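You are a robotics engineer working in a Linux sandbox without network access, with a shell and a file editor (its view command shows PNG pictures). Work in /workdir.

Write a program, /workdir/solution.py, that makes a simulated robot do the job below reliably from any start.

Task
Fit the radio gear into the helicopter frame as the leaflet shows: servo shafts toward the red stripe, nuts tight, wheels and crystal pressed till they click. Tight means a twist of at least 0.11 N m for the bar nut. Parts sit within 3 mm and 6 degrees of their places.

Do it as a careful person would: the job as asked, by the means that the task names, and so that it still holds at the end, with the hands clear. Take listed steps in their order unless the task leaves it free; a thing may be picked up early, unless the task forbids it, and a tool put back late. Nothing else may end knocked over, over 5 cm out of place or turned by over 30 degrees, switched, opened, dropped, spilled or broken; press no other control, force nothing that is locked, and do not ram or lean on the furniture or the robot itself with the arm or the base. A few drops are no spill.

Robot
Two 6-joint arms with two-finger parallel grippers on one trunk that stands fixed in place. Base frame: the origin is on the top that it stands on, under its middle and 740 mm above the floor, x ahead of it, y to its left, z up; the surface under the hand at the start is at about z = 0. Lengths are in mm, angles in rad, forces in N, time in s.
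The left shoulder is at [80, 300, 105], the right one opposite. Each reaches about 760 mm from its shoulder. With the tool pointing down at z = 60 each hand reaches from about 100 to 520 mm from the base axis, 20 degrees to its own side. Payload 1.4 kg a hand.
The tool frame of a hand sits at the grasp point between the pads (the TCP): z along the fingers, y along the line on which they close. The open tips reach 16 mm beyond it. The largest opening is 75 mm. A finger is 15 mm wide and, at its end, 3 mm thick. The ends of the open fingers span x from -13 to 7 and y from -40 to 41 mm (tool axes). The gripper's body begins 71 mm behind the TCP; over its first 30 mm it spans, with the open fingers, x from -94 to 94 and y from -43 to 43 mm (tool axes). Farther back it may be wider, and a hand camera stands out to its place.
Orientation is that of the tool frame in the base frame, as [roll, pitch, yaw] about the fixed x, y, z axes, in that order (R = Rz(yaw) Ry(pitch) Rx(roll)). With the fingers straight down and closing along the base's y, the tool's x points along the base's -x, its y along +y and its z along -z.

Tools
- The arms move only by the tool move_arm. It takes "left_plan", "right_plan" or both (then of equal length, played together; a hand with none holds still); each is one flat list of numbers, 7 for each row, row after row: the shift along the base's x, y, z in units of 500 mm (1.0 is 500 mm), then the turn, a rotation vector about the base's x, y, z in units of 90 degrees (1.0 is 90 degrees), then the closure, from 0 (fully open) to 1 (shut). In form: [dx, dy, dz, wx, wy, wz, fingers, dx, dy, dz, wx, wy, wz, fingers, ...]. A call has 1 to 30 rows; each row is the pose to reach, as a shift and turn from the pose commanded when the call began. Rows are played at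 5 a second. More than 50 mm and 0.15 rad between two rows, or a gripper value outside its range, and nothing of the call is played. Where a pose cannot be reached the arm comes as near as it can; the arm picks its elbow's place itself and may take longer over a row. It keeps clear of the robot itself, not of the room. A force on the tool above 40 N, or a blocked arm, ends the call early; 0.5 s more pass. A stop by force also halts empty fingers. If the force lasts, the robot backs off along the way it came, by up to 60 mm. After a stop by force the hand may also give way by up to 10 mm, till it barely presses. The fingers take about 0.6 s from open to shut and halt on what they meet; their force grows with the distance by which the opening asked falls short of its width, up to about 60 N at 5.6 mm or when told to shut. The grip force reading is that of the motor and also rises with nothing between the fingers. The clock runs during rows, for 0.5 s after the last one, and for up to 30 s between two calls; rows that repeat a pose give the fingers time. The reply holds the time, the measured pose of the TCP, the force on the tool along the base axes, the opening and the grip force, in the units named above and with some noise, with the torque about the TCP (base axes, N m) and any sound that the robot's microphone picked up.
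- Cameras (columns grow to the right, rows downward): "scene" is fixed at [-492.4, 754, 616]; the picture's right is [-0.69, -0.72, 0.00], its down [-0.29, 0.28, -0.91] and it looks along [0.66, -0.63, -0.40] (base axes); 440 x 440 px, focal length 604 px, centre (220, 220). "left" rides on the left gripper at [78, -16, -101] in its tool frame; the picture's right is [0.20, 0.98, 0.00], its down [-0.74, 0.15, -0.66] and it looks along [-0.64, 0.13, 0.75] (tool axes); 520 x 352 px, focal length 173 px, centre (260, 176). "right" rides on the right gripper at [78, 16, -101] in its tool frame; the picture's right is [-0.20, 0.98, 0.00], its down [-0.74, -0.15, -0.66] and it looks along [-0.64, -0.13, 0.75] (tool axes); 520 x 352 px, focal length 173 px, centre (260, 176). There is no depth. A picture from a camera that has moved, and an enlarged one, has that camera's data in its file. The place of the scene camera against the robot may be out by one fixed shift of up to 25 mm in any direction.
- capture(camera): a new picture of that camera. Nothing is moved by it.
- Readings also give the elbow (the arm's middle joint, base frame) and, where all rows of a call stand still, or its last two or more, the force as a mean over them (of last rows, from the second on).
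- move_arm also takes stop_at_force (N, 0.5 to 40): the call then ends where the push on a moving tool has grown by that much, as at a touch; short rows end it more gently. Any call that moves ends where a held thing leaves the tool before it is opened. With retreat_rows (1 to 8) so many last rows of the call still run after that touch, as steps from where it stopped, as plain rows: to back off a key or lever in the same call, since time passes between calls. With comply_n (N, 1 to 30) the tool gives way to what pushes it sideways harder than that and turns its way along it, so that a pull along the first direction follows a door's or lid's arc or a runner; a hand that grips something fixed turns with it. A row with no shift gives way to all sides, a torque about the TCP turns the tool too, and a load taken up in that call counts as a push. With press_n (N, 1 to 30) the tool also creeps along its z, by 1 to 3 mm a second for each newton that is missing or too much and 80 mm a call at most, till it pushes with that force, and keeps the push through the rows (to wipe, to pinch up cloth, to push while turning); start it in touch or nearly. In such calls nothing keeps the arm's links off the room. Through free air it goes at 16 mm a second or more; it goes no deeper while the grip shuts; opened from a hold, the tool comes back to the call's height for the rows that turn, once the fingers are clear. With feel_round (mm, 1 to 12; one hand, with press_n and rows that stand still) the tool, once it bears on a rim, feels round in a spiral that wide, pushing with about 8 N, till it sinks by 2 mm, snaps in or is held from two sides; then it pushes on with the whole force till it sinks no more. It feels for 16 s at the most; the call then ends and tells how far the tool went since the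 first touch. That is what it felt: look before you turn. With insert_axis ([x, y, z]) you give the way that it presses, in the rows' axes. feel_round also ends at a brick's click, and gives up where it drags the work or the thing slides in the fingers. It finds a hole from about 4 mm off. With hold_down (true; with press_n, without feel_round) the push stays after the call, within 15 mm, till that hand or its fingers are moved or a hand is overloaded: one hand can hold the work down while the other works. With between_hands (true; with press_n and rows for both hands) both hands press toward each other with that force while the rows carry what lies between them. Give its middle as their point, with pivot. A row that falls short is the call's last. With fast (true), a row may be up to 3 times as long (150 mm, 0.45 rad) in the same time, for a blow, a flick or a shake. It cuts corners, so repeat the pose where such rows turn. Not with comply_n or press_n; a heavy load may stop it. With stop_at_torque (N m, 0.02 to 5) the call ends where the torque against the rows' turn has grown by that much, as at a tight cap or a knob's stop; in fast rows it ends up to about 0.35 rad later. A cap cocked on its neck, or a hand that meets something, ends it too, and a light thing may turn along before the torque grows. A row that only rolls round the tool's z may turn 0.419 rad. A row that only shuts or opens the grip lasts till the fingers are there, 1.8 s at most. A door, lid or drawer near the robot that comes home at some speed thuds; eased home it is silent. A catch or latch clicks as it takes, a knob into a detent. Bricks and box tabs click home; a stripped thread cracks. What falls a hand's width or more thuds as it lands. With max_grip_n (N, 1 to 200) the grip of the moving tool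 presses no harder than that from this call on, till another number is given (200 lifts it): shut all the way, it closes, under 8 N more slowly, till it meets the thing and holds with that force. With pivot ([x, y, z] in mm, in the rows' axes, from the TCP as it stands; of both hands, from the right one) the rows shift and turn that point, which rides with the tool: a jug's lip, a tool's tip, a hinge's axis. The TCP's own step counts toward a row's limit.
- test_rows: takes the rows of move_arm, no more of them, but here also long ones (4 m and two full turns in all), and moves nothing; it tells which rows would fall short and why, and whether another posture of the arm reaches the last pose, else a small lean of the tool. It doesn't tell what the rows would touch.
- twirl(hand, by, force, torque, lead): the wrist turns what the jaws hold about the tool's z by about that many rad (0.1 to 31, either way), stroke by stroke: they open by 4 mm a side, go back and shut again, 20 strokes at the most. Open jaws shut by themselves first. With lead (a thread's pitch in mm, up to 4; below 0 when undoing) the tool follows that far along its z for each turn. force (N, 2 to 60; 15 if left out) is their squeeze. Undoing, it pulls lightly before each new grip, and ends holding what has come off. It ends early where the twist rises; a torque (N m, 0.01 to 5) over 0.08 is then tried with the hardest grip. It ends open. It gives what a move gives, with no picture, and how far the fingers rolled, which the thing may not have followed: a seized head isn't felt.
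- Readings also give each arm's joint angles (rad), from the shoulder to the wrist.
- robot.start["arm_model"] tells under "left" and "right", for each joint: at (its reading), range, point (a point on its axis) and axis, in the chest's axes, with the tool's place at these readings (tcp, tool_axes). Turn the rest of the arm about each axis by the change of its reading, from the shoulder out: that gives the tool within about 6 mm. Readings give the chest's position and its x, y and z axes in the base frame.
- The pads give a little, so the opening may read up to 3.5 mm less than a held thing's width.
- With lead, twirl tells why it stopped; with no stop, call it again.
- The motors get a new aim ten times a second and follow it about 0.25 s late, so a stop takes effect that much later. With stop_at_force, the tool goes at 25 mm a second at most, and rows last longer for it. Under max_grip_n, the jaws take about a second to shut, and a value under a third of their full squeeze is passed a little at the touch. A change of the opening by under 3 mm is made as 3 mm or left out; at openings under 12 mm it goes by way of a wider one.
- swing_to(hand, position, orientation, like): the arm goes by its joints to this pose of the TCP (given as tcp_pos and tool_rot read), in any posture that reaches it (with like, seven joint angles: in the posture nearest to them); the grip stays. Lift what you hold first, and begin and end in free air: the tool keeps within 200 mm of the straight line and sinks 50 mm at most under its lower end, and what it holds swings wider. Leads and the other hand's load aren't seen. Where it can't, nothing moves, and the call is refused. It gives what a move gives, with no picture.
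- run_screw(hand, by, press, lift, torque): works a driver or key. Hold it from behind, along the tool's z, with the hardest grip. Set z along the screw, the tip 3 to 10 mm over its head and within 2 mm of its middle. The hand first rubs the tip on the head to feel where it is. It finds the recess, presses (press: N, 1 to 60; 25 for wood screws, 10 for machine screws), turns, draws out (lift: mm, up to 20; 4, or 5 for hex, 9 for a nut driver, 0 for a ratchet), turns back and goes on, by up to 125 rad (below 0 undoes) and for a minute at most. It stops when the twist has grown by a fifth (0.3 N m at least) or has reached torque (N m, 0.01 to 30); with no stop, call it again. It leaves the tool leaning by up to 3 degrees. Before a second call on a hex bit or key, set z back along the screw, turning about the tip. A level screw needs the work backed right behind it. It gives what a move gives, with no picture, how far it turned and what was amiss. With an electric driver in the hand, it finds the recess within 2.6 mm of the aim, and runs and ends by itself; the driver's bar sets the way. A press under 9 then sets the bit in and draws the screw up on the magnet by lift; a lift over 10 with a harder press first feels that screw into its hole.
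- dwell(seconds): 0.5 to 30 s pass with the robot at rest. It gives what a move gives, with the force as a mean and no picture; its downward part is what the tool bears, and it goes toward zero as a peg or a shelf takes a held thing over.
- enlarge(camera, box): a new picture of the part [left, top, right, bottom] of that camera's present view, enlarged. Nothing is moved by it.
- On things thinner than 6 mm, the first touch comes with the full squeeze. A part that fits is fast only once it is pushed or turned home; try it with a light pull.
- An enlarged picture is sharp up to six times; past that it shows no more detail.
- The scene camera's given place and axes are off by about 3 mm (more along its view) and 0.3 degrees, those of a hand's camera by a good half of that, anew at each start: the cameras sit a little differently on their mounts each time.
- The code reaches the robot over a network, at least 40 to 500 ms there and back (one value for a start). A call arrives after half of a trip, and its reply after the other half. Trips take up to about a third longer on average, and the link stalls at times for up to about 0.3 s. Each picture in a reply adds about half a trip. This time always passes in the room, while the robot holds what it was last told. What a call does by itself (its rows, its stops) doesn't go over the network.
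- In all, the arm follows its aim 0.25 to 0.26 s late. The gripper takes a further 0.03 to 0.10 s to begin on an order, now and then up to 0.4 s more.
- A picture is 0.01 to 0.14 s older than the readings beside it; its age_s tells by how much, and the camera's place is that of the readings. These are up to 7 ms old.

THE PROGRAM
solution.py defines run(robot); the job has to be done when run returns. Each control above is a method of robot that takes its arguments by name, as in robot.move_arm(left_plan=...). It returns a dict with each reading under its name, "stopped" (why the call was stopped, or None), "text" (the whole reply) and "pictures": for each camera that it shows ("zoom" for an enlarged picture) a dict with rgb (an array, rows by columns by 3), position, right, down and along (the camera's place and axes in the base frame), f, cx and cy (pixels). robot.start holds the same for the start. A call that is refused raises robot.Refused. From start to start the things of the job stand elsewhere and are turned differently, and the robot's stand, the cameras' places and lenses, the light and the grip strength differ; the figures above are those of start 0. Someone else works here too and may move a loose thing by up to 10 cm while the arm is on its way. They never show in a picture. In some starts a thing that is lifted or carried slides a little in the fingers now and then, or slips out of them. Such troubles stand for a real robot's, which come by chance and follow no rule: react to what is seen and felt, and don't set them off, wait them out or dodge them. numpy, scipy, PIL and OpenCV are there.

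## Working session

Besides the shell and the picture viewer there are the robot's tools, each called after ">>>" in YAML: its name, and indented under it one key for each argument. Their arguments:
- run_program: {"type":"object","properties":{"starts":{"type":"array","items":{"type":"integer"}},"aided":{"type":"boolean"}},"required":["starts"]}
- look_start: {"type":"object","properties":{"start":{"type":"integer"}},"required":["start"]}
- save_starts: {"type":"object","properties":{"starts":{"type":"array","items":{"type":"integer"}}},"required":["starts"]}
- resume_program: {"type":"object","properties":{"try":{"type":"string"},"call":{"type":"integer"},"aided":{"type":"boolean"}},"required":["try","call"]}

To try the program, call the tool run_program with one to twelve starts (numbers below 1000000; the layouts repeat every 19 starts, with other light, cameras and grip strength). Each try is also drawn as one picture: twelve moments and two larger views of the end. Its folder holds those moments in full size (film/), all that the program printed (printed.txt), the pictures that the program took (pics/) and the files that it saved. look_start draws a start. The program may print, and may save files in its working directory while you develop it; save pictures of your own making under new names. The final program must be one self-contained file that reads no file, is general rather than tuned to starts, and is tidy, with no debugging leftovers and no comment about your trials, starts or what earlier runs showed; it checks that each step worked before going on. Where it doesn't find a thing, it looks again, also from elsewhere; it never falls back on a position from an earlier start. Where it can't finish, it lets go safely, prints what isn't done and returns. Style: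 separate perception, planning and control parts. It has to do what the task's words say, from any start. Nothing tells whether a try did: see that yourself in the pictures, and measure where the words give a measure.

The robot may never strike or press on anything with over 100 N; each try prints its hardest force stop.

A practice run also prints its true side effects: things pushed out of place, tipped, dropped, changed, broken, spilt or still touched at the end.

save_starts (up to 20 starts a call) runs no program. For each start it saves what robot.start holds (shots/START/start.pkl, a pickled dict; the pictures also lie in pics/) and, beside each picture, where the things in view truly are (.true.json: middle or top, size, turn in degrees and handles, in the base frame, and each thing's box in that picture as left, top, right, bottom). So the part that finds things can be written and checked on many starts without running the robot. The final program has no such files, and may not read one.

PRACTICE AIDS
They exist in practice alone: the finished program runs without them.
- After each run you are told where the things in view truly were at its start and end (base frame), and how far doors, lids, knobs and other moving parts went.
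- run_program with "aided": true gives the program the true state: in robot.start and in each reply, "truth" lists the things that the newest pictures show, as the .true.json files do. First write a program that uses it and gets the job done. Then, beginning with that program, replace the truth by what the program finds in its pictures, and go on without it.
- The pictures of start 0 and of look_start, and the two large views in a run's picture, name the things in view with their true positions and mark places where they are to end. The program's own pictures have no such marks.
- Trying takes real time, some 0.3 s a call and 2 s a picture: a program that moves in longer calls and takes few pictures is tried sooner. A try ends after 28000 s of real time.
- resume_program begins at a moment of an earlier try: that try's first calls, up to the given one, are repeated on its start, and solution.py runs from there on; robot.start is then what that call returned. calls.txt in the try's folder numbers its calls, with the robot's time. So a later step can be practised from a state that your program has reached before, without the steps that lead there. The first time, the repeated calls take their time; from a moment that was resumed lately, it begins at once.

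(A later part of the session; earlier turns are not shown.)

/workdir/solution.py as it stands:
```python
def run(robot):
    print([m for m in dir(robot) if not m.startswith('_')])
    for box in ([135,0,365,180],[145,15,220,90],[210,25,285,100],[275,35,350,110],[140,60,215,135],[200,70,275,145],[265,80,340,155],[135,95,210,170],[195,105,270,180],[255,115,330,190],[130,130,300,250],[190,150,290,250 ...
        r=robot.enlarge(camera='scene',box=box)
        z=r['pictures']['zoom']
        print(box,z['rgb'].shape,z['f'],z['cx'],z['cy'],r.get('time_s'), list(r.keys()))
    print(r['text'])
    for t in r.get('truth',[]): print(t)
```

>>> run_program:
  starts: [5]
  aided: true

```text
start 5: the program ran to its end; ended at 9 s after 16 calls; force stops 0; side effects: none; picture: runs/003_start5/film.png
truly, at the start (base frame, mm): servo middle [460.0, -132.0, 34.0], turned -90.0 degrees; servo middle [507.0, -193.0, 34.0], turned 80.0 degrees; servo middle [370.0, -132.0, 34.0], turned -90.0 degrees; servo middle [320.0, -254.0, 10.0], turned -152.0 degrees; clamp bar middle [321.0, 50.0, 20.0], turned 104.0 degrees; clamp bar middle [250.0, 63.0, 20.0], turned -90.0 degrees; flight battery middle [227.0, 282.0, 27.0], turned 117.0 degrees; silver gyro middle [471.0, 269.0, 29.0], turned -128.0 degrees; red receiver middle [329.0, 244.0, 23.0], turned 28.0 degrees; bar nut middle [339.0, -85.0, 18.0], turned 25.0 degrees; bar nut middle [142.0, -12.0, 6.0], turned -150.0 degrees; servo wheel middle [300.0, -112.0, 17.0], turned -90.0 degrees; servo wheel middle [412.0, -229.0, 7.0], turned 96.0 degrees; servo wheel middle [168.0, -222.0, 5.0], turned -147.0 degrees; servo wheel middle [159.0, -104.0, 5.0], turned -117.0 degrees; receiver crystal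 middle [344.0, 170.0, 15.0], turned 115.0 degrees
truly, at the end (base frame, mm): servo middle [460.0, -132.0, 34.0], turned -90.0 degrees; servo middle [507.0, -193.0, 34.0], turned 80.0 degrees; servo middle [370.0, -132.0, 34.0], turned -90.0 degrees; servo middle [320.0, -254.0, 10.0], turned -152.0 degrees; clamp bar middle [321.0, 50.0, 20.0], turned 104.0 degrees; clamp bar middle [250.0, 63.0, 20.0], turned -90.0 degrees; flight battery middle [227.0, 282.0, 27.0], turned 117.0 degrees; silver gyro middle [471.0, 269.0, 29.0], turned -128.0 degrees; red receiver middle [329.0, 244.0, 23.0], turned 28.0 degrees; bar nut middle [339.0, -85.0, 18.0], turned 25.0 degrees; bar nut middle [142.0, -12.0, 6.0], turned -150.0 degrees; servo wheel middle [300.0, -112.0, 17.0], turned -90.0 degrees; servo wheel middle [412.0, -229.0, 7.0], turned 96.0 degrees; servo wheel middle [168.0, -222.0, 5.0], turned -147.0 degrees; servo wheel middle [159.0, -104.0, 5.0], turned -117.0 degrees; receiver crystal middle [344.0, 170.0, 15.0], turned 115.0 degrees
160, 360, 280] (440, 440, 3) 2216.3 -110.0 220.0 None ['stopped', 'text', '3.67 times; it has an f, cx and cy of its own', 'truth', 'pictures']
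[150, 220, 250, 300] (440, 440, 3) 2659.6 308.0 44.0 None ['stopped', 'text', '4.40 times; it has an f, cx and cy of its own', 'truth', 'pictures']
4.40 times; it has an f, cx and cy of its own
{'name': 'servo', 'centre': [460.0, -132.0, 34.0], 'size': [20.0, 54.0, 43.0], 'yaw': -90.0, 'tilt': 0, 'foot_top_z': [12.0, 55.0]}
{'name': 'servo', 'centre': [507.0, -193.0, 34.0], 'size': [20.0, 54.0, 43.0], 'yaw': 80.0, 'tilt': 0, 'foot_top_z': [12.0, 55.0]}
{'name': 'servo', 'centre': [370.0, -132.0, 34.0], 'size': [20.0, 54.0, 43.0], 'yaw': -90.0, 'tilt': 0, 'foot_top_z': [12.0, 55.0]}
{'name': 'servo', 'centre': [320.0, -254.0, 10.0], 'size': [20.0, 54.0, 43.0], 'yaw': -152.0, 'tilt': 90, 'foot_top_z': [0.0, 20.0]}
{'name': 'clamp bar', 'centre': [321.0, 50.0, 20.0], 'size': [152.0, 16.0, 16.0], 'yaw': 104.0, 'tilt': 0, 'foot_top_z': [12.0, 28.0]}
{'name': 'clamp bar', 'centre': [250.0, 63.0, 20.0], 'size': [152.0, 16.0, 16.0], 'yaw': -90.0, 'tilt': 0, 'foot_top_z': [12.0, 28.0]}
{'name': 'flight battery', 'centre': [227.0, 282.0, 27.0], 'size': [29.0, 56.0, 29.0], 'yaw': 117.0, 'tilt': 0, 'foot_top_z': [12.0, 41.0]}
{'name': 'silver gyro', 'centre': [471.0, 269.0, 29.0], 'size': [40.0, 40.0, 34.0], 'yaw': -128.0, 'tilt': 0, 'foot_top_z': [12.0, 46.0]}
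{'name': 'red receiver', 'centre': [329.0, 244.0, 23.0], 'size': [32.0, 46.0, 22.0], 'yaw': 28.0, 'tilt': 0, 'foot_top_z': [12.0, 34.0]}
{'name': 'bar nut', 'centre': [339.0, -85.0, 18.0], 'size': [18.0, 18.0, 11.0], 'yaw': 25.0, 'tilt': 0, 'foot_top_z': [12.0, 23.0]}
{'name': 'bar nut', 'centre': [142.0, -12.0, 6.0], 'size': [18.0, 18.0, 11.0], 'yaw': -150.0, 'tilt': 0, 'foot_top_z': [0.0, 11.0]}
{'name': 'servo wheel', 'centre': [300.0, -112.0, 17.0], 'size': [23.0, 23.0, 9.0], 'yaw': -90.0, 'tilt': 0, 'foot_top_z': [12.0, 21.0]}
{'name': 'servo wheel', 'centre': [412.0, -229.0, 7.0], 'size': [23.0, 23.0, 9.0], 'yaw': 96.0, 'tilt': 33, 'foot_top_z': [-4.0, 19.0]}
{'name': 'servo wheel', 'centre': [168.0, -222.0, 5.0], 'size': [23.0, 23.0, 9.0], 'yaw': -147.0, 'tilt': 0, 'foot_top_z': [0.0, 9.0]}
{'name': 'servo wheel', 'centre': [159.0, -104.0, 5.0], 'size': [23.0, 23.0, 9.0], 'yaw': -117.0, 'tilt': 0, 'foot_top_z': [0.0, 9.0]}
{'name': 'receiver crystal', 'centre': [344.0, 170.0, 15.0], 'size': [12.0, 6.0, 21.0], 'yaw': 115.0, 'tilt': 90, 'foot_top_z': [12.0, 18.0]}
```

```bash
cd /workdir; ls runs/*; 
```

```text
runs/002_start1:
pics

runs/003_start5:
calls.txt
film
film.png
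pics
printed.txt
solution.py
```

```bash
cd /workdir; head -c 1200 runs/003_start5/printed.txt; cat runs/003_start5/calls.txt | head; ls runs/003_start5/pics runs/003_start5/film; cat > mont.py <<'E'
import sys
from PIL import Image
def mont(files,out,cols=3,scale=1):
    ims=[Image.open(f).convert('RGB') for f in files]
    if scale!=1: ims=[i.resize((int(i.width*scale),int(i.height*scale)),Image.LANCZOS) for i in ims]
    w=max(i.width for i in ims);h=max(i.height for i in ims)
    rows=(len(ims)+cols-1)//cols
    W=Image.new('RGB',(w*min(cols,len(ims)),h*rows))
    for k,i in enumerate(ims): W.paste(i,(w*(k%cols),h*(k//cols)))
    W.save(out)
if __name__=='__main__':
    mont(sys.argv[4:],sys.argv[1],int(sys.argv[2]),float(sys.argv[3]))
E
```

```text
['Refused', 'start']
[135, 0, 365, 180] (440, 440, 3) 1156.3 162.6 420.9 None ['stopped', 'text', '1.91 times; it has an f, cx and cy of its own', 'truth', 'pictures']
[145, 15, 220, 90] (440, 440, 3) 3546.1 440.0 1202.7 None ['stopped', 'text', '5.87 times; it has an f, cx and cy of its own', 'truth', 'pictures']
[210, 25, 285, 100] (440, 440, 3) 3546.1 58.7 1144.0 None ['stopped', 'text', '5.87 times; it has an f, cx and cy of its own', 'truth', 'pictures']
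[275, 35, 350, 110] (440, 440, 3) 3546.1 -322.7 1085.3 None ['stopped', 'text', '5.87 times; it has an f, cx and cy of its own', 'truth', 'pictures']
[140, 60, 215, 135] (440, 440, 3) 3546.1 469.3 938.7 None ['stopped', 'text', '5.87 times; it has an f, cx and cy of its own', 'truth', 'pictures']
[200, 70, 275, 145] (440, 440, 3) 3546.1 117.3 880.0 None ['stopped', 'text', '5.87 times; it has an f, cx and cy of its own', 'truth', 'pictures']
[265, 80, 340, 155] (440, 440, 3) 3546.1 -264.0 821.3 None ['stopped', 'text', '5.87 times; it has an f, cx and cy of its own', 'truth', 'pictures']
[135, 95, 210, 170] (440, 440, 3) 3546.1 498.7 733.3 None ['stopped', 'text', '5.87 times; it has an f, cx and cy of its own', 'truth', 'pict1 0.2 s enlarge
2 0.8 s enlarge
3 1.3 s enlarge
4 1.9 s enlarge
5 2.4 s enlarge
6 2.9 s enlarge
7 3.4 s enlarge
8 4.0 s enlarge
9 4.5 s enlarge
10 5.0 s enlarge
runs/003_start5/film:
00_0s.png
01_0s.png
02_0s.png
03_5s.png
04_5s.png
05_5s.png
06_5s.png
07_5s.png
08_5s.png
09_9s.png
10_9s.png
11_9s.png

runs/003_start5/pics:
000_left.json
000_left.png
000_right.json
000_right.png
000_scene.json
000_scene.png
001_zoom.json
001_zoom.png
002_zoom.json
002_zoom.png
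003_zoom.json
003_zoom.png
004_zoom.json
004_zoom.png
005_zoom.json
005_zoom.png
006_zoom.json
006_zoom.png
007_zoom.json
007_zoom.png
008_zoom.json
008_zoom.png
009_zoom.json
009_zoom.png
010_zoom.json
010_zoom.png
012_zoom.json
012_zoom.png
013_zoom.json
013_zoom.png
014_zoom.json
014_zoom.png
015_zoom.json
015_zoom.png
016_zoom.json
016_zoom.png
017_zoom.json
017_zoom.png
```

View /workdir/runs/003_start5/film.png

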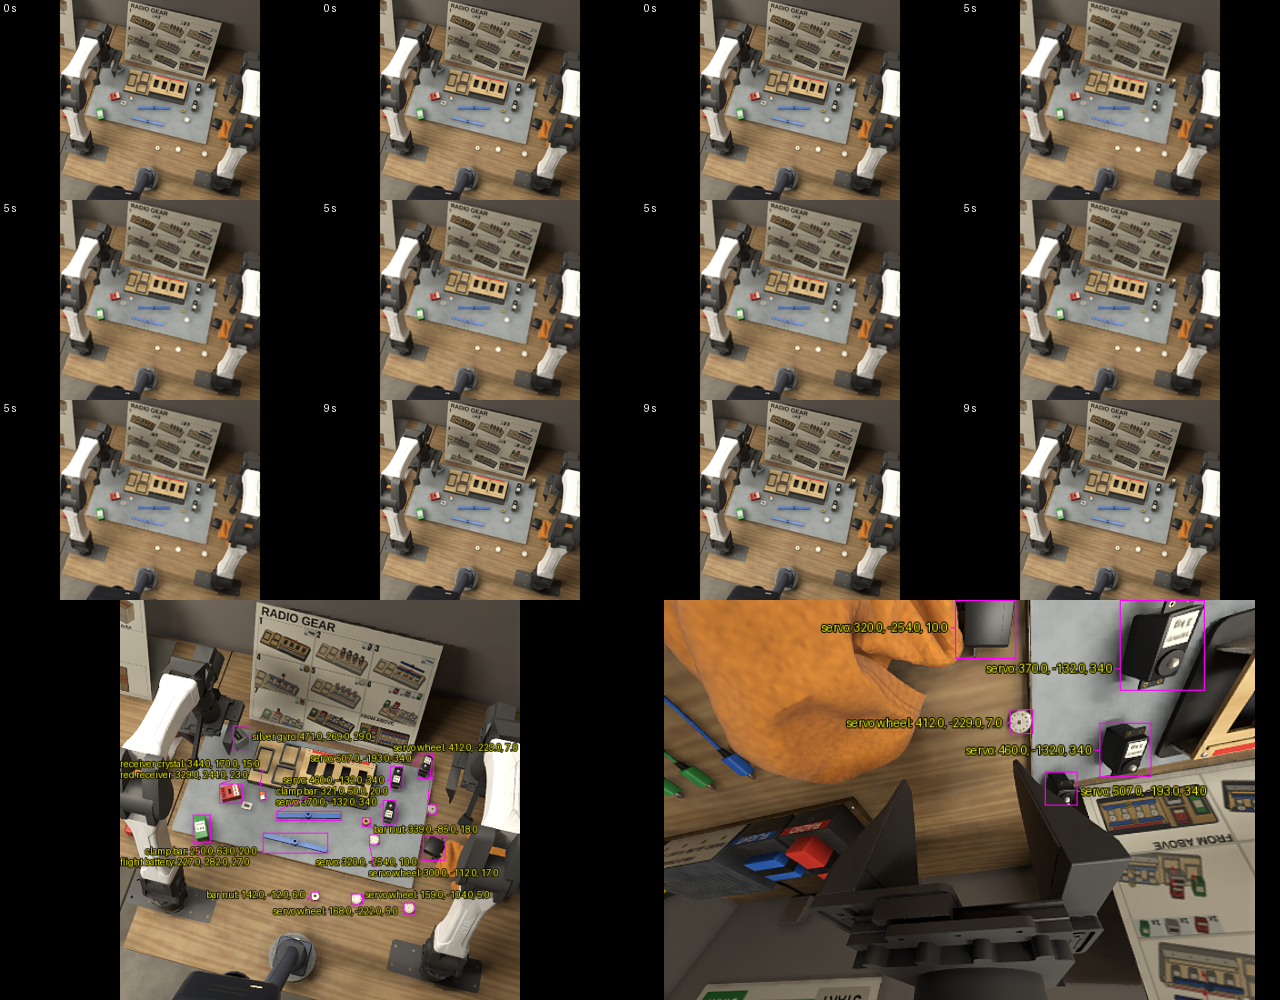

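```bash
cd /workdir; P=runs/003_start5/pics; python3 mont.py pics/a.png 3 1.3 $P/00[2-9]_zoom.png $P/010_zoom.png; python3 mont.py pics/b.png 3 1.3 $P/01[2-7]_zoom.png
```

```text
(no output)
```

View /workdir/pics/a.png

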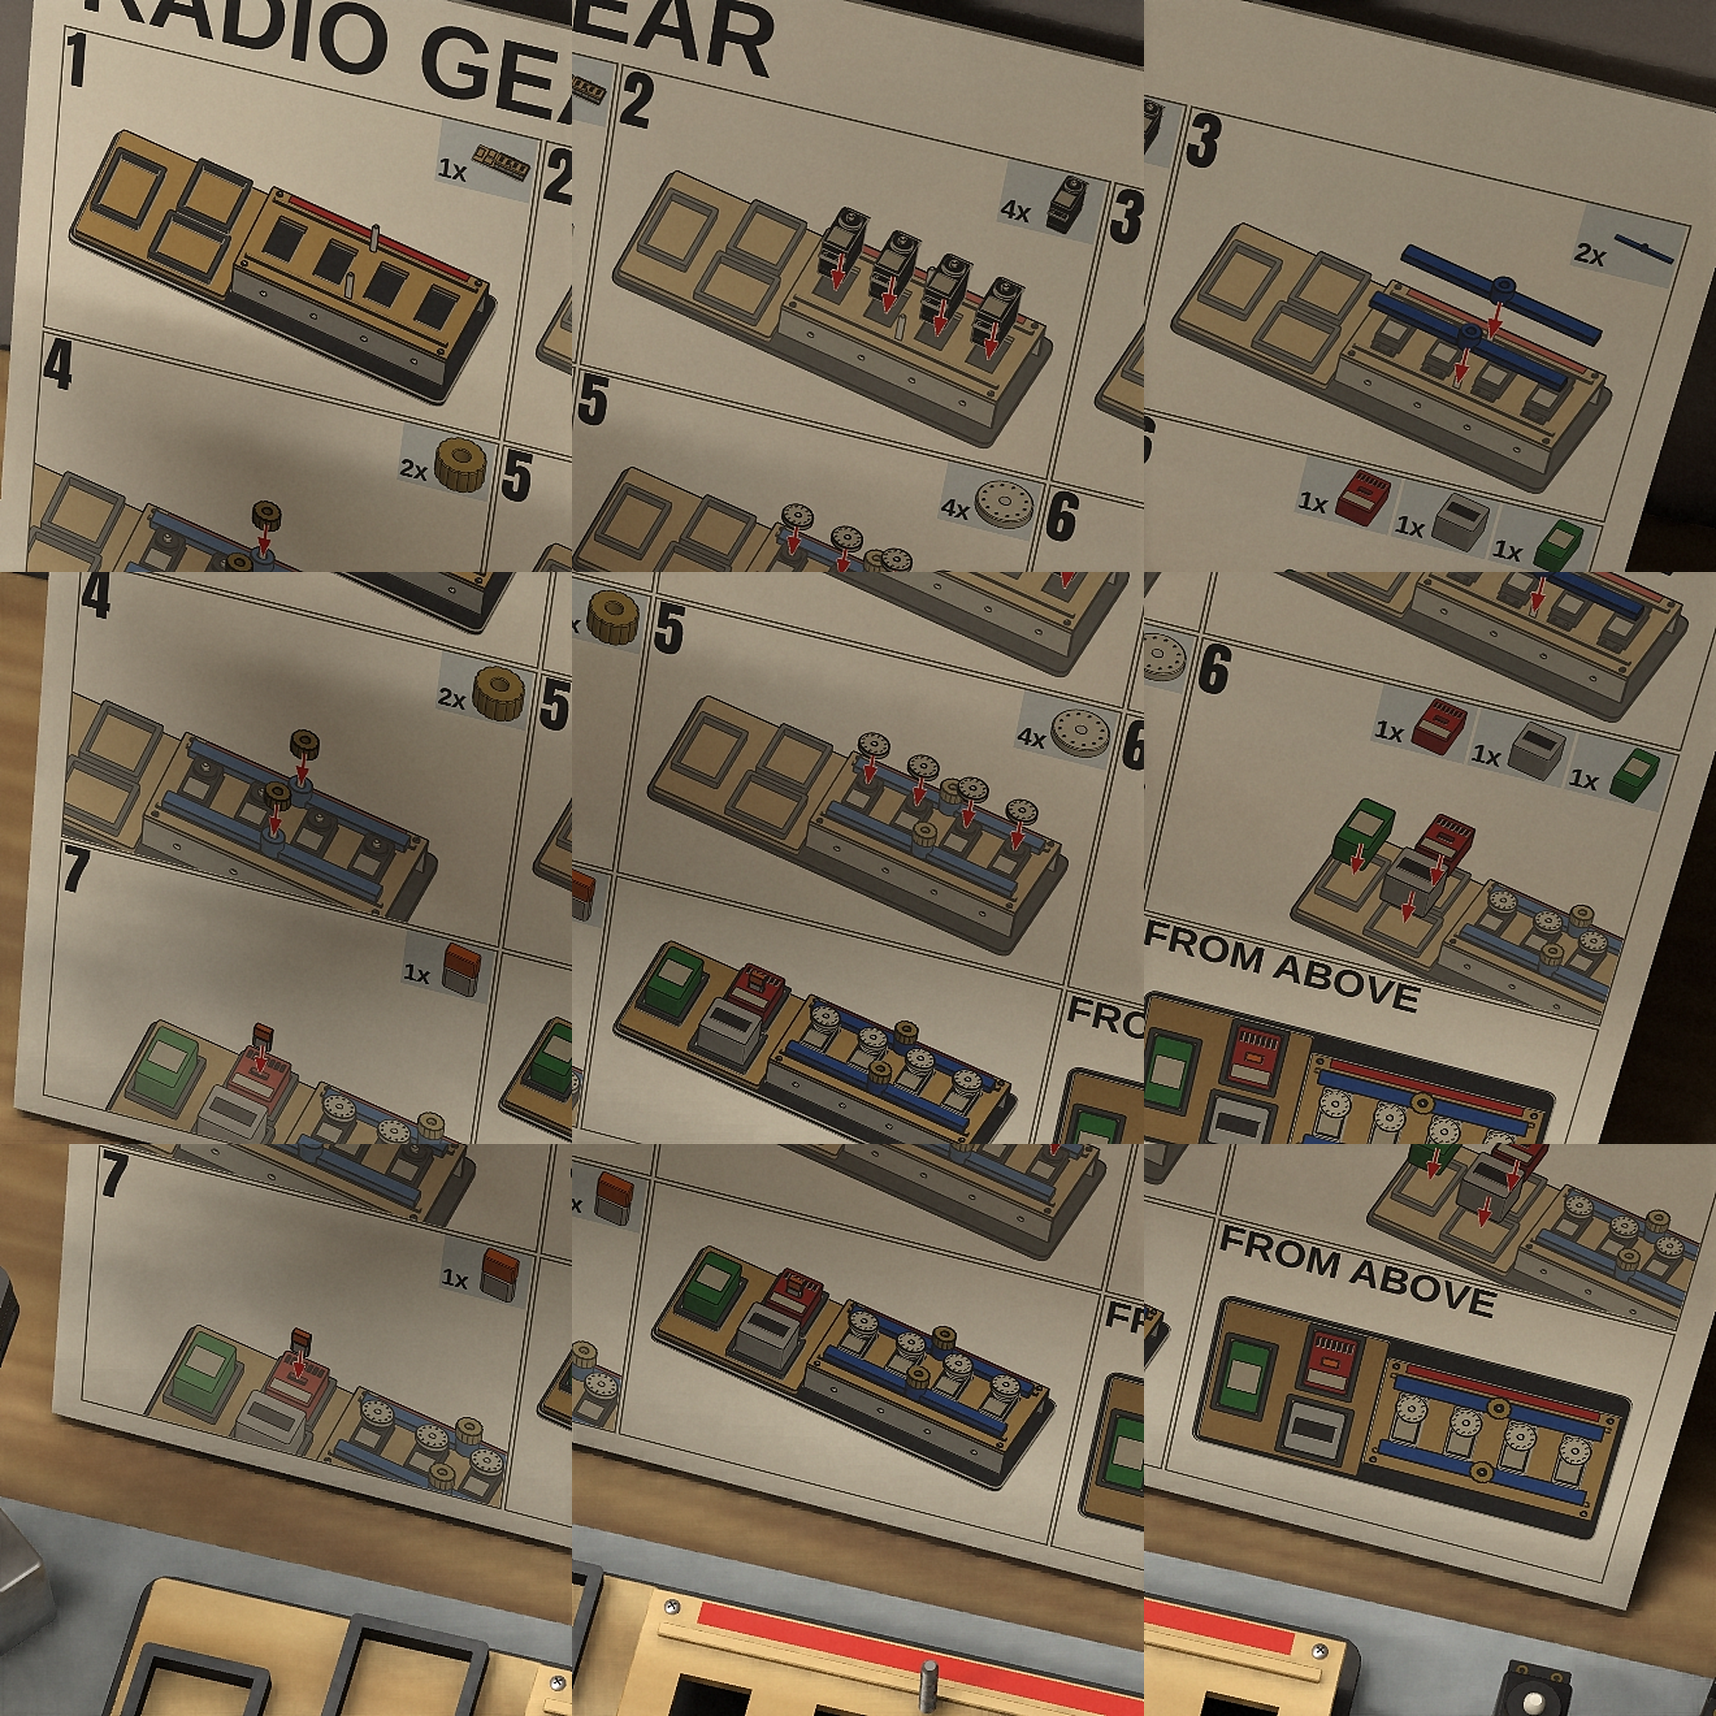

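View /workdir/pics/b.png

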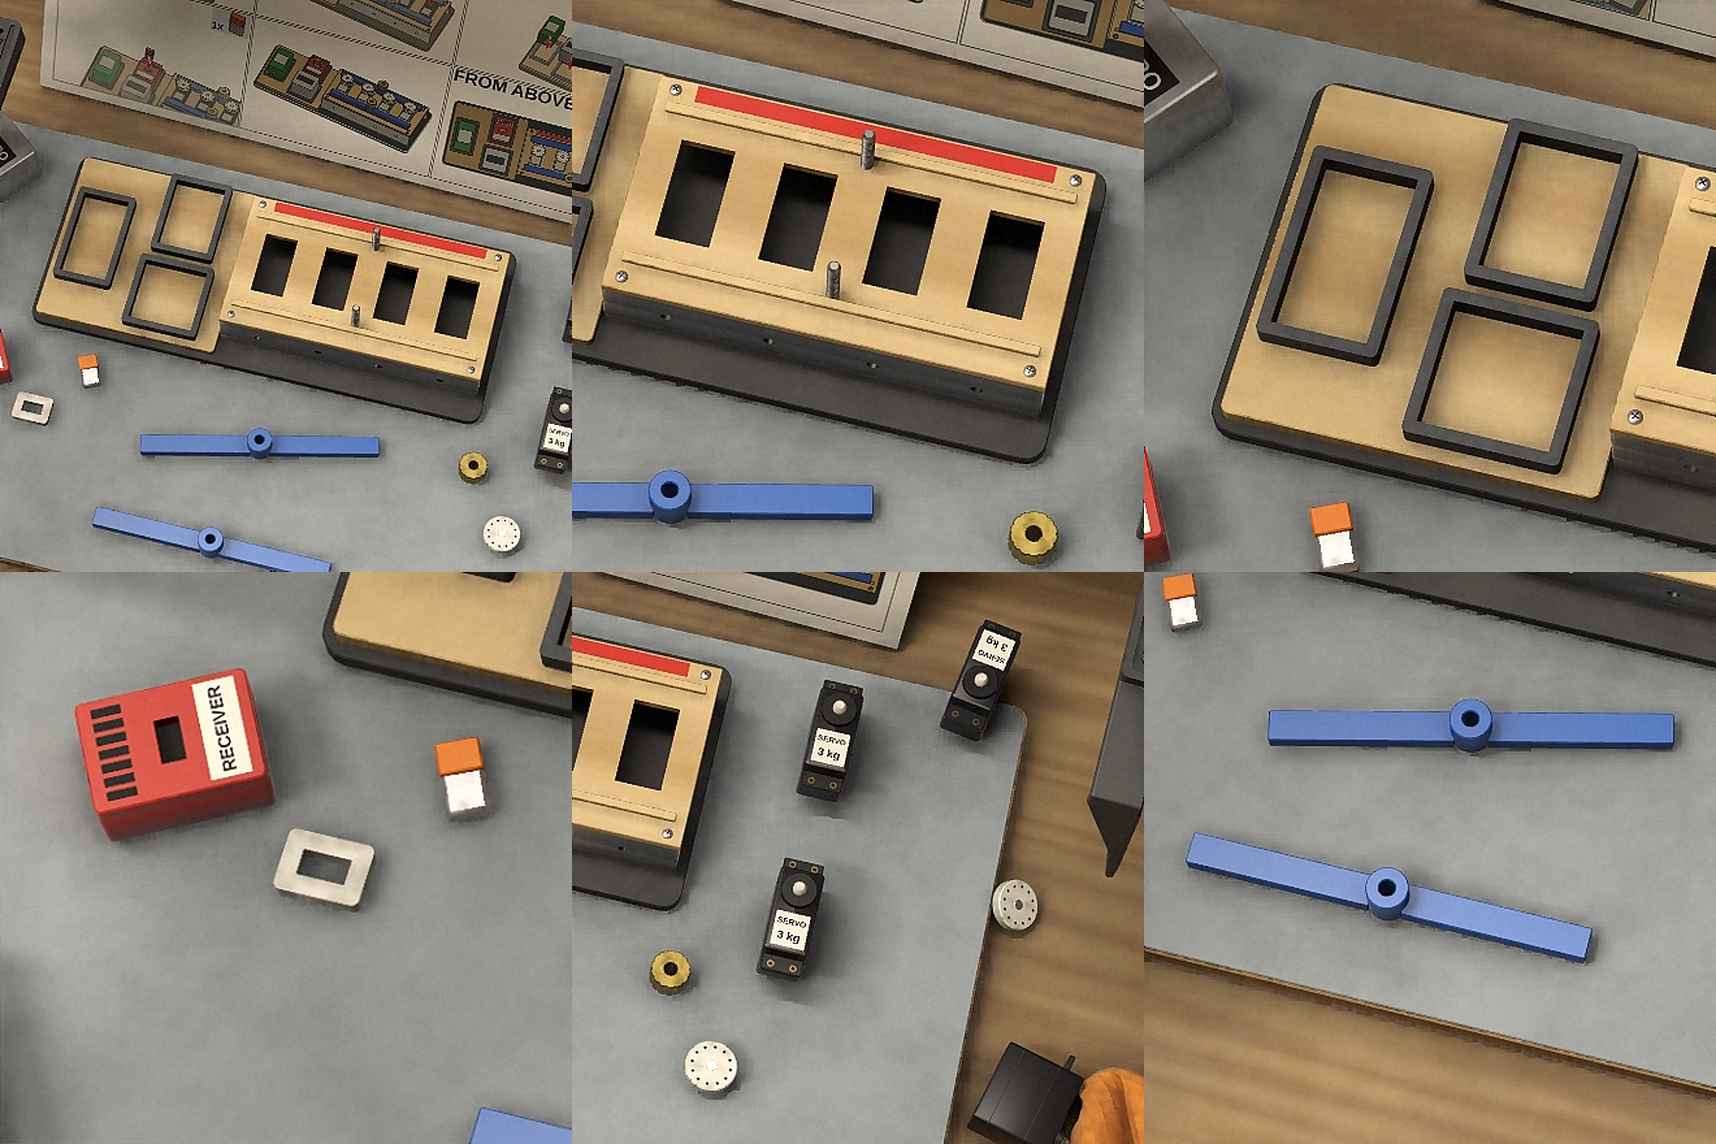

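```bash
cd /workdir; mkdir -p dev; cat > dev/x0.py <<'E'
import numpy as np, time, pickle, os
from scipy.spatial.transform import Rotation as Rot
DOWN=np.diag([-1.,1,-1])
def Rz(a): return Rot.from_rotvec([0,0,np.radians(a)]).as_matrix()
def Ry(a): return Rot.from_rotvec([0,np.radians(a),0]).as_matrix()
def Rx(a): return Rot.from_rotvec([np.radians(a),0,0]).as_matrix()
LOG=[]
class Arm:
    def __init__(s,robot,h):
        s.r=robot;s.h=h;s.upd(robot.start);s.cp=s.p.copy();s.cR=s.R.copy();s.g=0.
    def upd(s,r):
        s.last=r
        s.p=np.array(r[s.h+'_tcp_pos']);s.R=Rot.from_euler('xyz',r[s.h+'_tool_rot']).as_matrix()
        s.q=np.array(r[s.h+'_joint angles']);s.F=np.array(r[s.h+'_wrist_force'])
    def move(s,p=None,R=None,g=None,step=40,astep=.14,hold=0,**kw):
        p=s.cp if p is None else np.array(p,float);R=s.cR if R is None else R;g=s.g if g is None else g
        d=p-s.cp;w=Rot.from_matrix(R@s.cR.T).as_rotvec()
        n=max(1,int(np.ceil(max(np.linalg.norm(d)/step,np.linalg.norm(w)/astep))))
        rows=[]
        for i in list(range(1,n+1))+[n]*hold: rows+=list(d*i/n/500)+list(w*i/n/(np.pi/2))+[g]
        t=time.time()
        r=s.r.move_arm(**{s.h+'_plan':[float(x) for x in rows]},**kw)
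        s.dt=time.time()-t
        s.cp=p;s.cR=R;s.g=g;s.upd(r)
        LOG.append(('move',s.h,p,R,g,r))
        return r
    def show(s,tag=''):
        print(tag,s.h,'t',s.last['time_s'],'real %.2f'%s.dt,'cmd',np.round(s.cp,1),'err',np.round(s.p-s.cp,1),'rot',np.round(np.degrees(Rot.from_matrix(s.R@s.cR.T).as_rotvec()),2),'F',s.F,'w',s.last[s.h+'_width'],s.last['stopped'],list(s.last['pictures']))
    def cap(s,cam=None,box=None):
        t=time.time()
        cam=cam or s.h
        r=s.r.capture(camera=cam) if box is None else s.r.enlarge(camera=cam,box=box)
        s.dt=time.time()-t
        LOG.append(('pic',cam,box,r,s.last))
        return r
def save():
    pickle.dump(LOG,open('log.pkl','wb'))
E
cat dev/x0.py > solution.py; cat >> solution.py <<'E'
def run(robot):
    print(os.getcwd(),os.cpu_count())
    t=time.process_time();a=np.random.rand(1000,1000);a@a;sum(i*i for i in range(3000000));print('bench',time.process_time()-t)
    L=Arm(robot,'left');A=Arm(robot,'right')
    r=A.move();A.show();print(r['text'])
    A.move([300,-120,150]);A.show()
    A.move();A.show()
    A.move(hold=8);A.show()
    r=A.cap();print(A.dt,r['text'],r.keys())
    for g in (0,.5,.8,1):
        A.move(g=g);A.show()
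        A.cap();r=A.cap(box=[180,110,350,225]);print(A.dt,r['text'],r['pictures']['zoom']['rgb'].shape)
    for ax in range(3):
      for d in [1]*6+[-1]*8+[1]*2:
        e=np.zeros(3);e[ax]=d
        A.move(A.cp+e);A.show()
    print(robot.test_rows(right_plan=[.2,.6,0,0,0,0,0,.4,1.2,0,0,0,0,0]))
    L.move([300,30,130],Rz(-90)@Ry(-40)@DOWN);L.show()
    L.cap();L.cap(box=[170,60,350,182])
    A.move(g=0);L.cap();L.cap(box=[170,60,350,182])
    A.move(R=Rz(90)@DOWN);A.show();L.cap();L.cap(box=[170,60,350,182])
    A.move(g=1);L.cap();L.cap(box=[170,60,350,182])
    L.cap('scene')
    save()
E
python3 -c "
import time,numpy as np
t=time.process_time();a=np.random.rand(1000,1000);a@a;sum(i*i for i in range(3000000));print('bench',time.process_time()-t)"
```

```text
bench 0.318390662
```

>>> run_program:
  starts: [5]

```text
start 5: the program ran to its end; ended at 84 s after 79 calls; force stops 0; side effects: none; picture: runs/004_start5/film.png
truly, at the start (base frame, mm): servo middle [460.0, -132.0, 34.0], turned -90.0 degrees; servo middle [507.0, -193.0, 34.0], turned 80.0 degrees; servo middle [370.0, -132.0, 34.0], turned -90.0 degrees; servo middle [320.0, -254.0, 10.0], turned -152.0 degrees; clamp bar middle [321.0, 50.0, 20.0], turned 104.0 degrees; clamp bar middle [250.0, 63.0, 20.0], turned -90.0 degrees; flight battery middle [227.0, 282.0, 27.0], turned 117.0 degrees; silver gyro middle [471.0, 269.0, 29.0], turned -128.0 degrees; red receiver middle [329.0, 244.0, 23.0], turned 28.0 degrees; bar nut middle [339.0, -85.0, 18.0], turned 25.0 degrees; bar nut middle [142.0, -12.0, 6.0], turned -150.0 degrees; servo wheel middle [300.0, -112.0, 17.0], turned -90.0 degrees; servo wheel middle [412.0, -229.0, 7.0], turned 96.0 degrees;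 servo wheel middle [168.0, -222.0, 5.0], turned -147.0 degrees; servo wheel middle [159.0, -104.0, 5.0], turned -117.0 degrees; receiver crystal middle [344.0, 170.0, 15.0], turned 115.0 degrees
truly, at the end (base frame, mm): servo middle [460.0, -132.0, 34.0], turned -90.0 degrees; servo middle [507.0, -193.0, 34.0], turned 80.0 degrees; servo middle [370.0, -132.0, 34.0], turned -90.0 degrees; servo middle [320.0, -254.0, 10.0], turned -152.0 degrees; clamp bar middle [321.0, 50.0, 20.0], turned 104.0 degrees; clamp bar middle [250.0, 63.0, 20.0], turned -90.0 degrees; flight battery middle [227.0, 282.0, 27.0], turned 117.0 degrees; silver gyro middle [471.0, 269.0, 29.0], turned -128.0 degrees; bar nut middle [339.0, -85.0, 18.0], turned 25.0 degrees; bar nut middle [142.0, -12.0, 6.0], turned -150.0 degrees; servo wheel middle [300.0, -112.0, 17.0], turned -90.0 degrees; servo wheel middle [412.0, -229.0, 7.0], turned 96.0 degrees; servo wheel middle [168.0, -222.0, 5.0], turned -147.0 degrees; servo wheel middle [159.0, -104.0, 5.0], turned -117.0 degrees; radio board middle [360.0, 68.0, 9.0], turned -90.0 degrees; helicopter frame middle [430.0, 68.0, 45.0], turned -90.0 degrees
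3 real 0.72 cmd [ 300. -120.  152.] err [ 1.   1.8 -6.3] rot [-0.41  0.51  0.01] F [-0.3  0.  -1.1] w 0.0 None []
 right t 54.3 real 0.64 cmd [ 300. -120.  153.] err [ 0.   1.2 -6.9] rot [-0.52  0.74  0.01] F [-0.1 -0.6 -1.3] w 0.0 None []
 right t 55.4 real 0.68 cmd [ 300. -120.  154.] err [-0.8  0.8 -7.5] rot [-0.58  0.91 -0.04] F [-0.8  0.6 -1.5] w 0.0 None []
 right t 56.5 real 0.76 cmd [ 300. -120.  155.] err [-1.2  0.1 -7.4] rot [-0.7   1.02  0.02] F [-0.5  0.3 -1.5] w 0.0 None []
 right t 57.6 real 0.70 cmd [ 300. -120.  156.] err [-0.9  0.6 -7.6] rot [-0.58  0.91  0.01] F [-0.9 -0.8 -1.3] w 0.0 None []
 right t 58.7 real 0.66 cmd [ 300. -120.  155.] err [-0.9  0.6 -6.4] rot [-0.58  0.91  0.01] F [-1.1 -1.3 -1.5] w 0.0 None []
 right t 59.8 real 0.69 cmd [ 300. -120.  154.] err [-0.6  0.6 -5.4] rot [-0.58  0.8   0.01] F [-0.6 -0.2 -0.3] w 0.0 None []
 right t 60.9 real 0.70 cmd [ 300. -120.  153.] err [-0.4  0.6 -4.4] rot [-0.47  0.8   0.01] F [ 0.7 -0.3  0.3] w 0.0 None []
 right t 61.9 real 0.86 cmd [ 300. -120.  152.] err [-0.3  0.7 -3.3] rot [-0.47  0.8   0.01] F [ 0.1  0.9 -0.2] w 0.0 None []
 right t 63.0 real 0.73 cmd [ 300. -120.  151.] err [-0.2  0.7 -2.3] rot [-0.47  0.8   0.01] F [ 0.   0.4 -0.4] w 0.0 None []
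 right t 64.1 real 0.69 cmd [ 300. -120.  150.] err [-0.4  1.1 -1.4] rot [-0.52  0.68  0.01] F [1.6 1.1 0.1] w 0.0 None []
 right t 65.2 real 0.69 cmd [ 300. -120.  149.] err [-0.3  0.9 -0.7] rot [-0.52  0.68  0.01] F [2.5 1.1 1.6] w 0.0 None []
 right t 66.3 real 0.68 cmd [ 300. -120.  148.] err [-0.1  0.9 -0.4] rot [-0.52  0.68  0.01] F [2.  1.1 0.6] w 0.0 None []
 right t 67.3 real 0.94 cmd [ 300. -120.  149.] err [ 0.   0.9 -1.4] rot [-0.52  0.68  0.01] F [2.  1.3 0.5] w 0.0 None []
 right t 68.4 real 0.70 cmd [ 300. -120.  150.] err [-0.1  0.8 -2.4] rot [-0.52  0.68  0.01] F [ 1.3  1.3 -0.1] w 0.0 None []
{'stopped': None, 'text': 'right hand would fall short: row 1, 2 (row 1: joint 4 at its end (1 is at the shoulder); short by 249.0 mm and 0.0 rad; no clear posture reaches the last pose from here)', 'right hand would fall short': 'row 1, 2 (row 1: joint 4 at its end (1 is at the shoulder); short by 249.0 mm and 0.0 rad; no clear posture reaches the last pose from here)', 'pictures': {}}
 left t 72.2 real 2.18 cmd [300.  30. 130.] err [ 1.8  5.4 -0.4] rot [1.64 1.18 2.18] F [ 1.4 -1.2  1.5] w 75.0 None []
 right t 79.2 real 2.19 cmd [ 300. -120.  150.] err [-1.8  0.5 -3.2] rot [-0.25  1.42 -2.71] F [2.2 1.9 1.1] w 75.0 None []
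```

```bash
cd /workdir; ls runs/004*/ runs/004*/pics; cat runs/004*/printed.txt
```

```text
runs/004_start5/:
calls.txt
film
film.png
log.pkl
pics
printed.txt
solution.py

runs/004_start5/pics:
000_left.json
000_left.png
000_right.json
000_right.png
000_scene.json
000_scene.png
006_right.json
006_right.png
008_right.json
008_right.png
009_zoom.json
009_zoom.png
011_right.json
011_right.png
012_zoom.json
012_zoom.png
015_right.json
015_right.png
016_zoom.json
016_zoom.png
018_right.json
018_right.png
019_zoom.json
019_zoom.png
081_left.json
081_left.png
082_zoom.json
082_zoom.png
084_left.json
084_left.png
085_zoom.json
085_zoom.png
088_left.json
088_left.png
089_zoom.json
089_zoom.png
091_left.json
091_left.png
092_zoom.json
092_zoom.png
093_scene.json
093_scene.png
/workdir/runs/004_start5 2
bench 0.17244530600000002
 right t 1.1 real 0.64 cmd [ 398.2 -294.5  122. ] err [0.1 0.3 0. ] rot [-0.    0.    0.06] F [1.3 0.9 0.4] w 75.0 None []
time_s: 1.1
left_tcp_pos: [394.3, 293.8, 118.0]
left_tool_rot: [-3.128, -0.021, -3.136]
left_wrist_force: [0.0, -0.2, -0.5]
left_mean force: [-0.02, 0.24, 0.16]
left_moment: [0.02, 0.02, 0.0]
left_width: 75.0
left_finger_force: 0.0
left_joint angles: [0.009, 0.436, 0.0, 1.323, 1.403, 1.557, 0.016]
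left_elbow: [192.1, 299.1, 344.0]
right_tcp_pos: [398.3, -294.2, 122.0]
right_tool_rot: [3.128, -0.017, -3.13]
right_wrist_force: [1.3, 0.9, 0.4]
right_mean force: [0.35, -0.09, 0.09]
right_moment: [0.0, 0.01, 0.0]
right_width: 75.0
right_finger_force: 0.0
right_joint angles: [0.01, 0.45, 0.0, 1.286, 1.422, 1.557, -0.002]
right_elbow: [194.9, -299.0, 343.0]
right joints allow a turn about the tool's z of: [2.094, -2.094]
chest position: [-0.0, 0.1, 105.1]
chest axes: [[1.0, 0.0, 0.0], [0.0, 1.0, 0.0], [0.0, 0.0, 1.0]]
 right t 3.1 real 1.31 cmd [ 300. -120.  150.] err [ 3.4 -1.  -8.3] rot [-0.42  0.73  1.9 ] F [-0.6  0.3 -0.2] w 75.0 None []
 right t 4.2 real 0.66 cmd [ 300. -120.  150.] err [ 1.8  0.4 -7.7] rot [-0.47  0.91  0.7 ] F [ 0.8  0.9 -1.3] w 75.0 None []
 right t 6.8 real 1.56 cmd [ 300. -120.  150.] err [ 1.8  0.4 -7.5] rot [-0.47  0.91  0.7 ] F [ 0.5  0.  -1. ] w 75.0 None []
0.7841267585754395 taken dict_keys(['stopped', 'text', 'taken', 'pictures'])
 right t 8.5 real 0.75 cmd [ 300. -120.  150.] err [ 1.9  0.5 -7.3] rot [-0.47  0.79  0.7 ] F [ 0.4 -0.1 -0.4] w 75.0 None []
0.6296610832214355 3.06 times; it has an f, cx and cy of its own (352, 520, 3)
 right t 11.0 real 1.00 cmd [ 300. -120.  150.] err [ 2.1  0.4 -7.2] rot [-0.41  0.8   0.58] F [ 1.6  1.  -0.6] w 38.1 None []
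0.7597424983978271 3.06 times; it has an f, cx and cy of its own (352, 520, 3)
 right t 13.5 real 0.89 cmd [ 300. -120.  150.] err [ 2.1  0.3 -7.1] rot [-0.41  0.74  0.64] F [ 1.4  0.6 -0.3] w 15.1 None []
0.6996617317199707 3.06 times; it has an f, cx and cy of its own (352, 520, 3)
 right t 15.9 real 0.86 cmd [ 300. -120.  150.] err [ 2.1  0.3 -6.9] rot [-0.41  0.74  0.64] F [ 1.2  0.3 -0.4] w 0.0 None []
0.6180508136749268 3.06 times; it has an f, cx and cy of its own (352, 520, 3)
 right t 18.0 real 0.73 cmd [ 301. -120.  150.] err [ 1.3  0.2 -6.8] rot [-0.41  0.74  0.64] F [0.2 1.  0.4] w 0.0 None []
 right t 19.0 real 0.95 cmd [ 302. -120.  150.] err [ 0.5  0.  -6.7] rot [-0.41  0.74  0.53] F [ 0.5  0.2 -0.1] w 0.0 None []
 right t 20.1 real 0.64 cmd [ 303. -120.  150.] err [-0.4 -0.1 -6.6] rot [-0.41  0.74  0.53] F [-0.6 -0.1 -0.8] w 0.0 None []
 right t 21.1 real 0.67 cmd [ 304. -120.  150.] err [-1.4 -0.4 -6.7] rot [-0.41  0.74  0.53] F [-0.5 -0.5 -1.4] w 0.0 None []
 right t 22.2 real 0.68 cmd [ 305. -120.  150.] err [-2.3 -0.4 -6.6] rot [-0.41  0.62  0.52] F [-0.5  0.  -1.5] w 0.0 None []
 right t 23.2 real 0.63 cmd [ 306. -120.  150.] err [-3.1 -0.3 -6.5] rot [-0.3   0.63  0.52] F [-1.4 -1.3 -1.6] w 0.0 None []
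 right t 24.3 real 0.80 cmd [ 305. -120.  150.] err [-2.  -0.3 -6.4] rot [-0.3   0.63  0.41] F [-0.3  0.  -1.7] w 0.0 None []
 right t 25.4 real 0.68 cmd [ 304. -120.  150.] err [-0.9 -0.3 -6.3] rot [-0.29  0.51  0.41] F [-1.  -0.3 -1.1] w 0.0 None []
 right t 26.4 real 0.69 cmd [ 303. -120.  150.] err [ 0.  -0.2 -6.2] rot [-0.29  0.51  0.52] F [ 0.2 -0.3 -0.7] w 0.0 None []
 right t 27.6 real 0.74 cmd [ 302. -120.  150.] err [ 1.   0.3 -6.2] rot [-0.29  0.51  0.52] F [ 0.2  0.1 -0.3] w 0.0 None []
 right t 28.7 real 0.64 cmd [ 301. -120.  150.] err [ 1.5  0.4 -6.1] rot [-0.41  0.62  0.58] F [-0.3 -0.7 -1. ] w 0.0 None []
 right t 29.8 real 0.86 cmd [ 300. -120.  150.] err [ 2.4  0.6 -5.8] rot [-0.41  0.51  0.58] F [ 1.2 -0.1 -1.3] w 0.0 None []
 right t 30.8 real 0.65 cmd [ 299. -120.  150.] err [ 3.2  0.8 -5.7] rot [-0.41  0.51  0.58] F [1.7 0.2 0.4] w 0.0 None []
 right t 31.9 real 0.71 cmd [ 298. -120.  150.] err [ 4.2  1.  -5.7] rot [-0.29  0.51  0.46] F [2.3 0.6 0.3] w 0.0 None []
 right t 33.0 real 0.66 cmd [ 299. -120.  150.] err [ 3.1  1.  -5.7] rot [-0.29  0.51  0.46] F [2.2 0.6 0.6] w 0.0 None []
 right t 34.0 real 0.64 cmd [ 300. -120.  150.] err [ 2.   1.  -5.6] rot [-0.29  0.51  0.46] F [ 1.2  0.8 -0.5] w 0.0 None []
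 right t 35.1 real 0.86 cmd [ 300. -119.  150.] err [ 1.9  0.1 -5.5] rot [-0.41  0.51  0.47] F [-0.1  0.  -0.6] w 0.0 None []
 right t 36.2 real 0.65 cmd [ 300. -118.  150.] err [ 1.9 -0.9 -5.5] rot [-0.41  0.51  0.47] F [ 1.  0. -1.] w 0.0 None []
 right t 37.3 real 0.62 cmd [ 300. -117.  150.] err [ 1.6 -2.1 -5.3] rot [-0.41  0.62  0.41] F [-0.7 -1.2 -0.8] w 0.0 None []
 right t 38.3 real 0.63 cmd [ 300. -116.  150.] err [ 1.1 -2.4 -5.2] rot [-0.41  0.62  0.3 ] F [-0.5 -0.1 -0.8] w 0.0 None []
 right t 39.5 real 0.66 cmd [ 300. -115.  150.] err [ 1.  -3.  -5.1] rot [-0.41  0.62  0.3 ] F [-0.8 -0.1 -1.5] w 0.0 None []
 right t 40.5 real 0.85 cmd [ 300. -114.  150.] err [ 0.2 -2.8 -5. ] rot [-0.41  0.62  0.3 ] F [-0.7 -1.8 -0.1] w 0.0 None []
 right t 41.5 real 0.64 cmd [ 300. -115.  150.] err [ 0.3 -1.7 -4.9] rot [-0.41  0.51  0.3 ] F [-1.  -0.5 -0.1] w 0.0 None []
 right t 42.6 real 0.65 cmd [ 300. -116.  150.] err [ 0.4 -0.7 -4.9] rot [-0.41  0.51  0.3 ] F [ 1.1 -1.2 -0.9] w 0.0 None []
 right t 43.7 real 0.67 cmd [ 300. -117.  150.] err [ 0.6  0.1 -4.8] rot [-0.41  0.51  0.18] F [ 0.1 -0.5 -1.2] w 0.0 None []
 right t 44.7 real 0.66 cmd [ 300. -118.  150.] err [ 1.   0.7 -4.8] rot [-0.29  0.51  0.12] F [ 0.6  1.2 -0.3] w 0.0 None []
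 right t 45.8 real 0.84 cmd [ 300. -119.  150.] err [ 1.1  1.5 -4.7] rot [-0.29  0.51  0.12] F [-0.4 -0.1 -0.3] w 0.0 None []
 right t 46.8 real 0.61 cmd [ 300. -120.  150.] err [ 1.4  2.2 -4.7] rot [-0.29  0.46  0.01] F [0.5 1.4 0.5] w 0.0 None []
 right t 47.9 real 0.62 cmd [ 300. -121.  150.] err [ 1.4  3.2 -4.7] rot [-0.29  0.46  0.01] F [0.9 0.7 0. ] w 0.0 None []
 right t 49.0 real 0.63 cmd [ 300. -122.  150.] err [ 1.5  4.1 -4.6] rot [-0.29  0.46  0.01] F [ 1.8  1.4 -0.1] w 0.0 None []
 right t 50.0 real 0.63 cmd [ 300. -121.  150.] err [ 1.5  3.  -4.6] rot [-0.29  0.46  0.01] F [ 0.6  0.8 -0.7] w 0.0 None []
 right t 51.1 real 0.79 cmd [ 300. -120.  150.] err [ 1.4  2.1 -4.5] rot [-0.29  0.46  0.01] F [0.8 0.5 0.3] w 0.0 None []
 right t 52.2 real 0.60 cmd [ 300. -120.  151.] err [ 1.4  2.  -5.5] rot [-0.29  0.46  0.01] F [ 0.6 -0.3  0.5] w 0.0 None []
 right t 53.3 real 0.72 cmd [ 300. -120.  152.] err [ 1.   1.8 -6.3] rot [-0.41  0.51  0.01] F [-0.3  0.  -1.1] w 0.0 None []
 right t 54.3 real 0.64 cmd [ 300. -120.  153.] err [ 0.   1.2 -6.9] rot [-0.52  0.74  0.01] F [-0.1 -0.6 -1.3] w 0.0 None []
 right t 55.4 real 0.68 cmd [ 300. -120.  154.] err [-0.8  0.8 -7.5] rot [-0.58  0.91 -0.04] F [-0.8  0.6 -1.5] w 0.0 None []
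 right t 56.5 real 0.76 cmd [ 300. -120.  155.] err [-1.2  0.1 -7.4] rot [-0.7   1.02  0.02] F [-0.5  0.3 -1.5] w 0.0 None []
 right t 57.6 real 0.70 cmd [ 300. -120.  156.] err [-0.9  0.6 -7.6] rot [-0.58  0.91  0.01] F [-0.9 -0.8 -1.3] w 0.0 None []
 right t 58.7 real 0.66 cmd [ 300. -120.  155.] err [-0.9  0.6 -6.4] rot [-0.58  0.91  0.01] F [-1.1 -1.3 -1.5] w 0.0 None []
 right t 59.8 real 0.69 cmd [ 300. -120.  154.] err [-0.6  0.6 -5.4] rot [-0.58  0.8   0.01] F [-0.6 -0.2 -0.3] w 0.0 None []
 right t 60.9 real 0.70 cmd [ 300. -120.  153.] err [-0.4  0.6 -4.4] rot [-0.47  0.8   0.01] F [ 0.7 -0.3  0.3] w 0.0 None []
 right t 61.9 real 0.86 cmd [ 300. -120.  152.] err [-0.3  0.7 -3.3] rot [-0.47  0.8   0.01] F [ 0.1  0.9 -0.2] w 0.0 None []
 right t 63.0 real 0.73 cmd [ 300. -120.  151.] err [-0.2  0.7 -2.3] rot [-0.47  0.8   0.01] F [ 0.   0.4 -0.4] w 0.0 None []
 right t 64.1 real 0.69 cmd [ 300. -120.  150.] err [-0.4  1.1 -1.4] rot [-0.52  0.68  0.01] F [1.6 1.1 0.1] w 0.0 None []
 right t 65.2 real 0.69 cmd [ 300. -120.  149.] err [-0.3  0.9 -0.7] rot [-0.52  0.68  0.01] F [2.5 1.1 1.6] w 0.0 None []
 right t 66.3 real 0.68 cmd [ 300. -120.  148.] err [-0.1  0.9 -0.4] rot [-0.52  0.68  0.01] F [2.  1.1 0.6] w 0.0 None []
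 right t 67.3 real 0.94 cmd [ 300. -120.  149.] err [ 0.   0.9 -1.4] rot [-0.52  0.68  0.01] F [2.  1.3 0.5] w 0.0 None []
 right t 68.4 real 0.70 cmd [ 300. -120.  150.] err [-0.1  0.8 -2.4] rot [-0.52  0.68  0.01] F [ 1.3  1.3 -0.1] w 0.0 None []
{'stopped': None, 'text': 'right hand would fall short: row 1, 2 (row 1: joint 4 at its end (1 is at the shoulder); short by 249.0 mm and 0.0 rad; no clear posture reaches the last pose from here)', 'right hand would fall short': 'row 1, 2 (row 1: joint 4 at its end (1 is at the shoulder); short by 249.0 mm and 0.0 rad; no clear posture reaches the last pose from here)', 'pictures': {}}
 left t 72.2 real 2.18 cmd [300.  30. 130.] err [ 1.8  5.4 -0.4] rot [1.64 1.18 2.18] F [ 1.4 -1.2  1.5] w 75.0 None []
 right t 79.2 real 2.19 cmd [ 300. -120.  150.] err [-1.8  0.5 -3.2] rot [-0.25  1.42 -2.71] F [2.2 1.9 1.1] w 75.0 None []
```

```bash
cd /workdir; P=runs/004_start5/pics; python3 mont.py pics/a.png 3 1 $P/008* $P/009*  $P/016* $P/019* $P/081* $P/082* $P/085* $P/089* $P/092*  2>&1 | tail -1; python3 mont.py pics/a.png 3 1 $(ls $P/{008,009,016,019,081,082,085,089,092}*.png)
```

```text
PIL.UnidentifiedImageError: cannot identify image file 'runs/004_start5/pics/008_right.json'
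```

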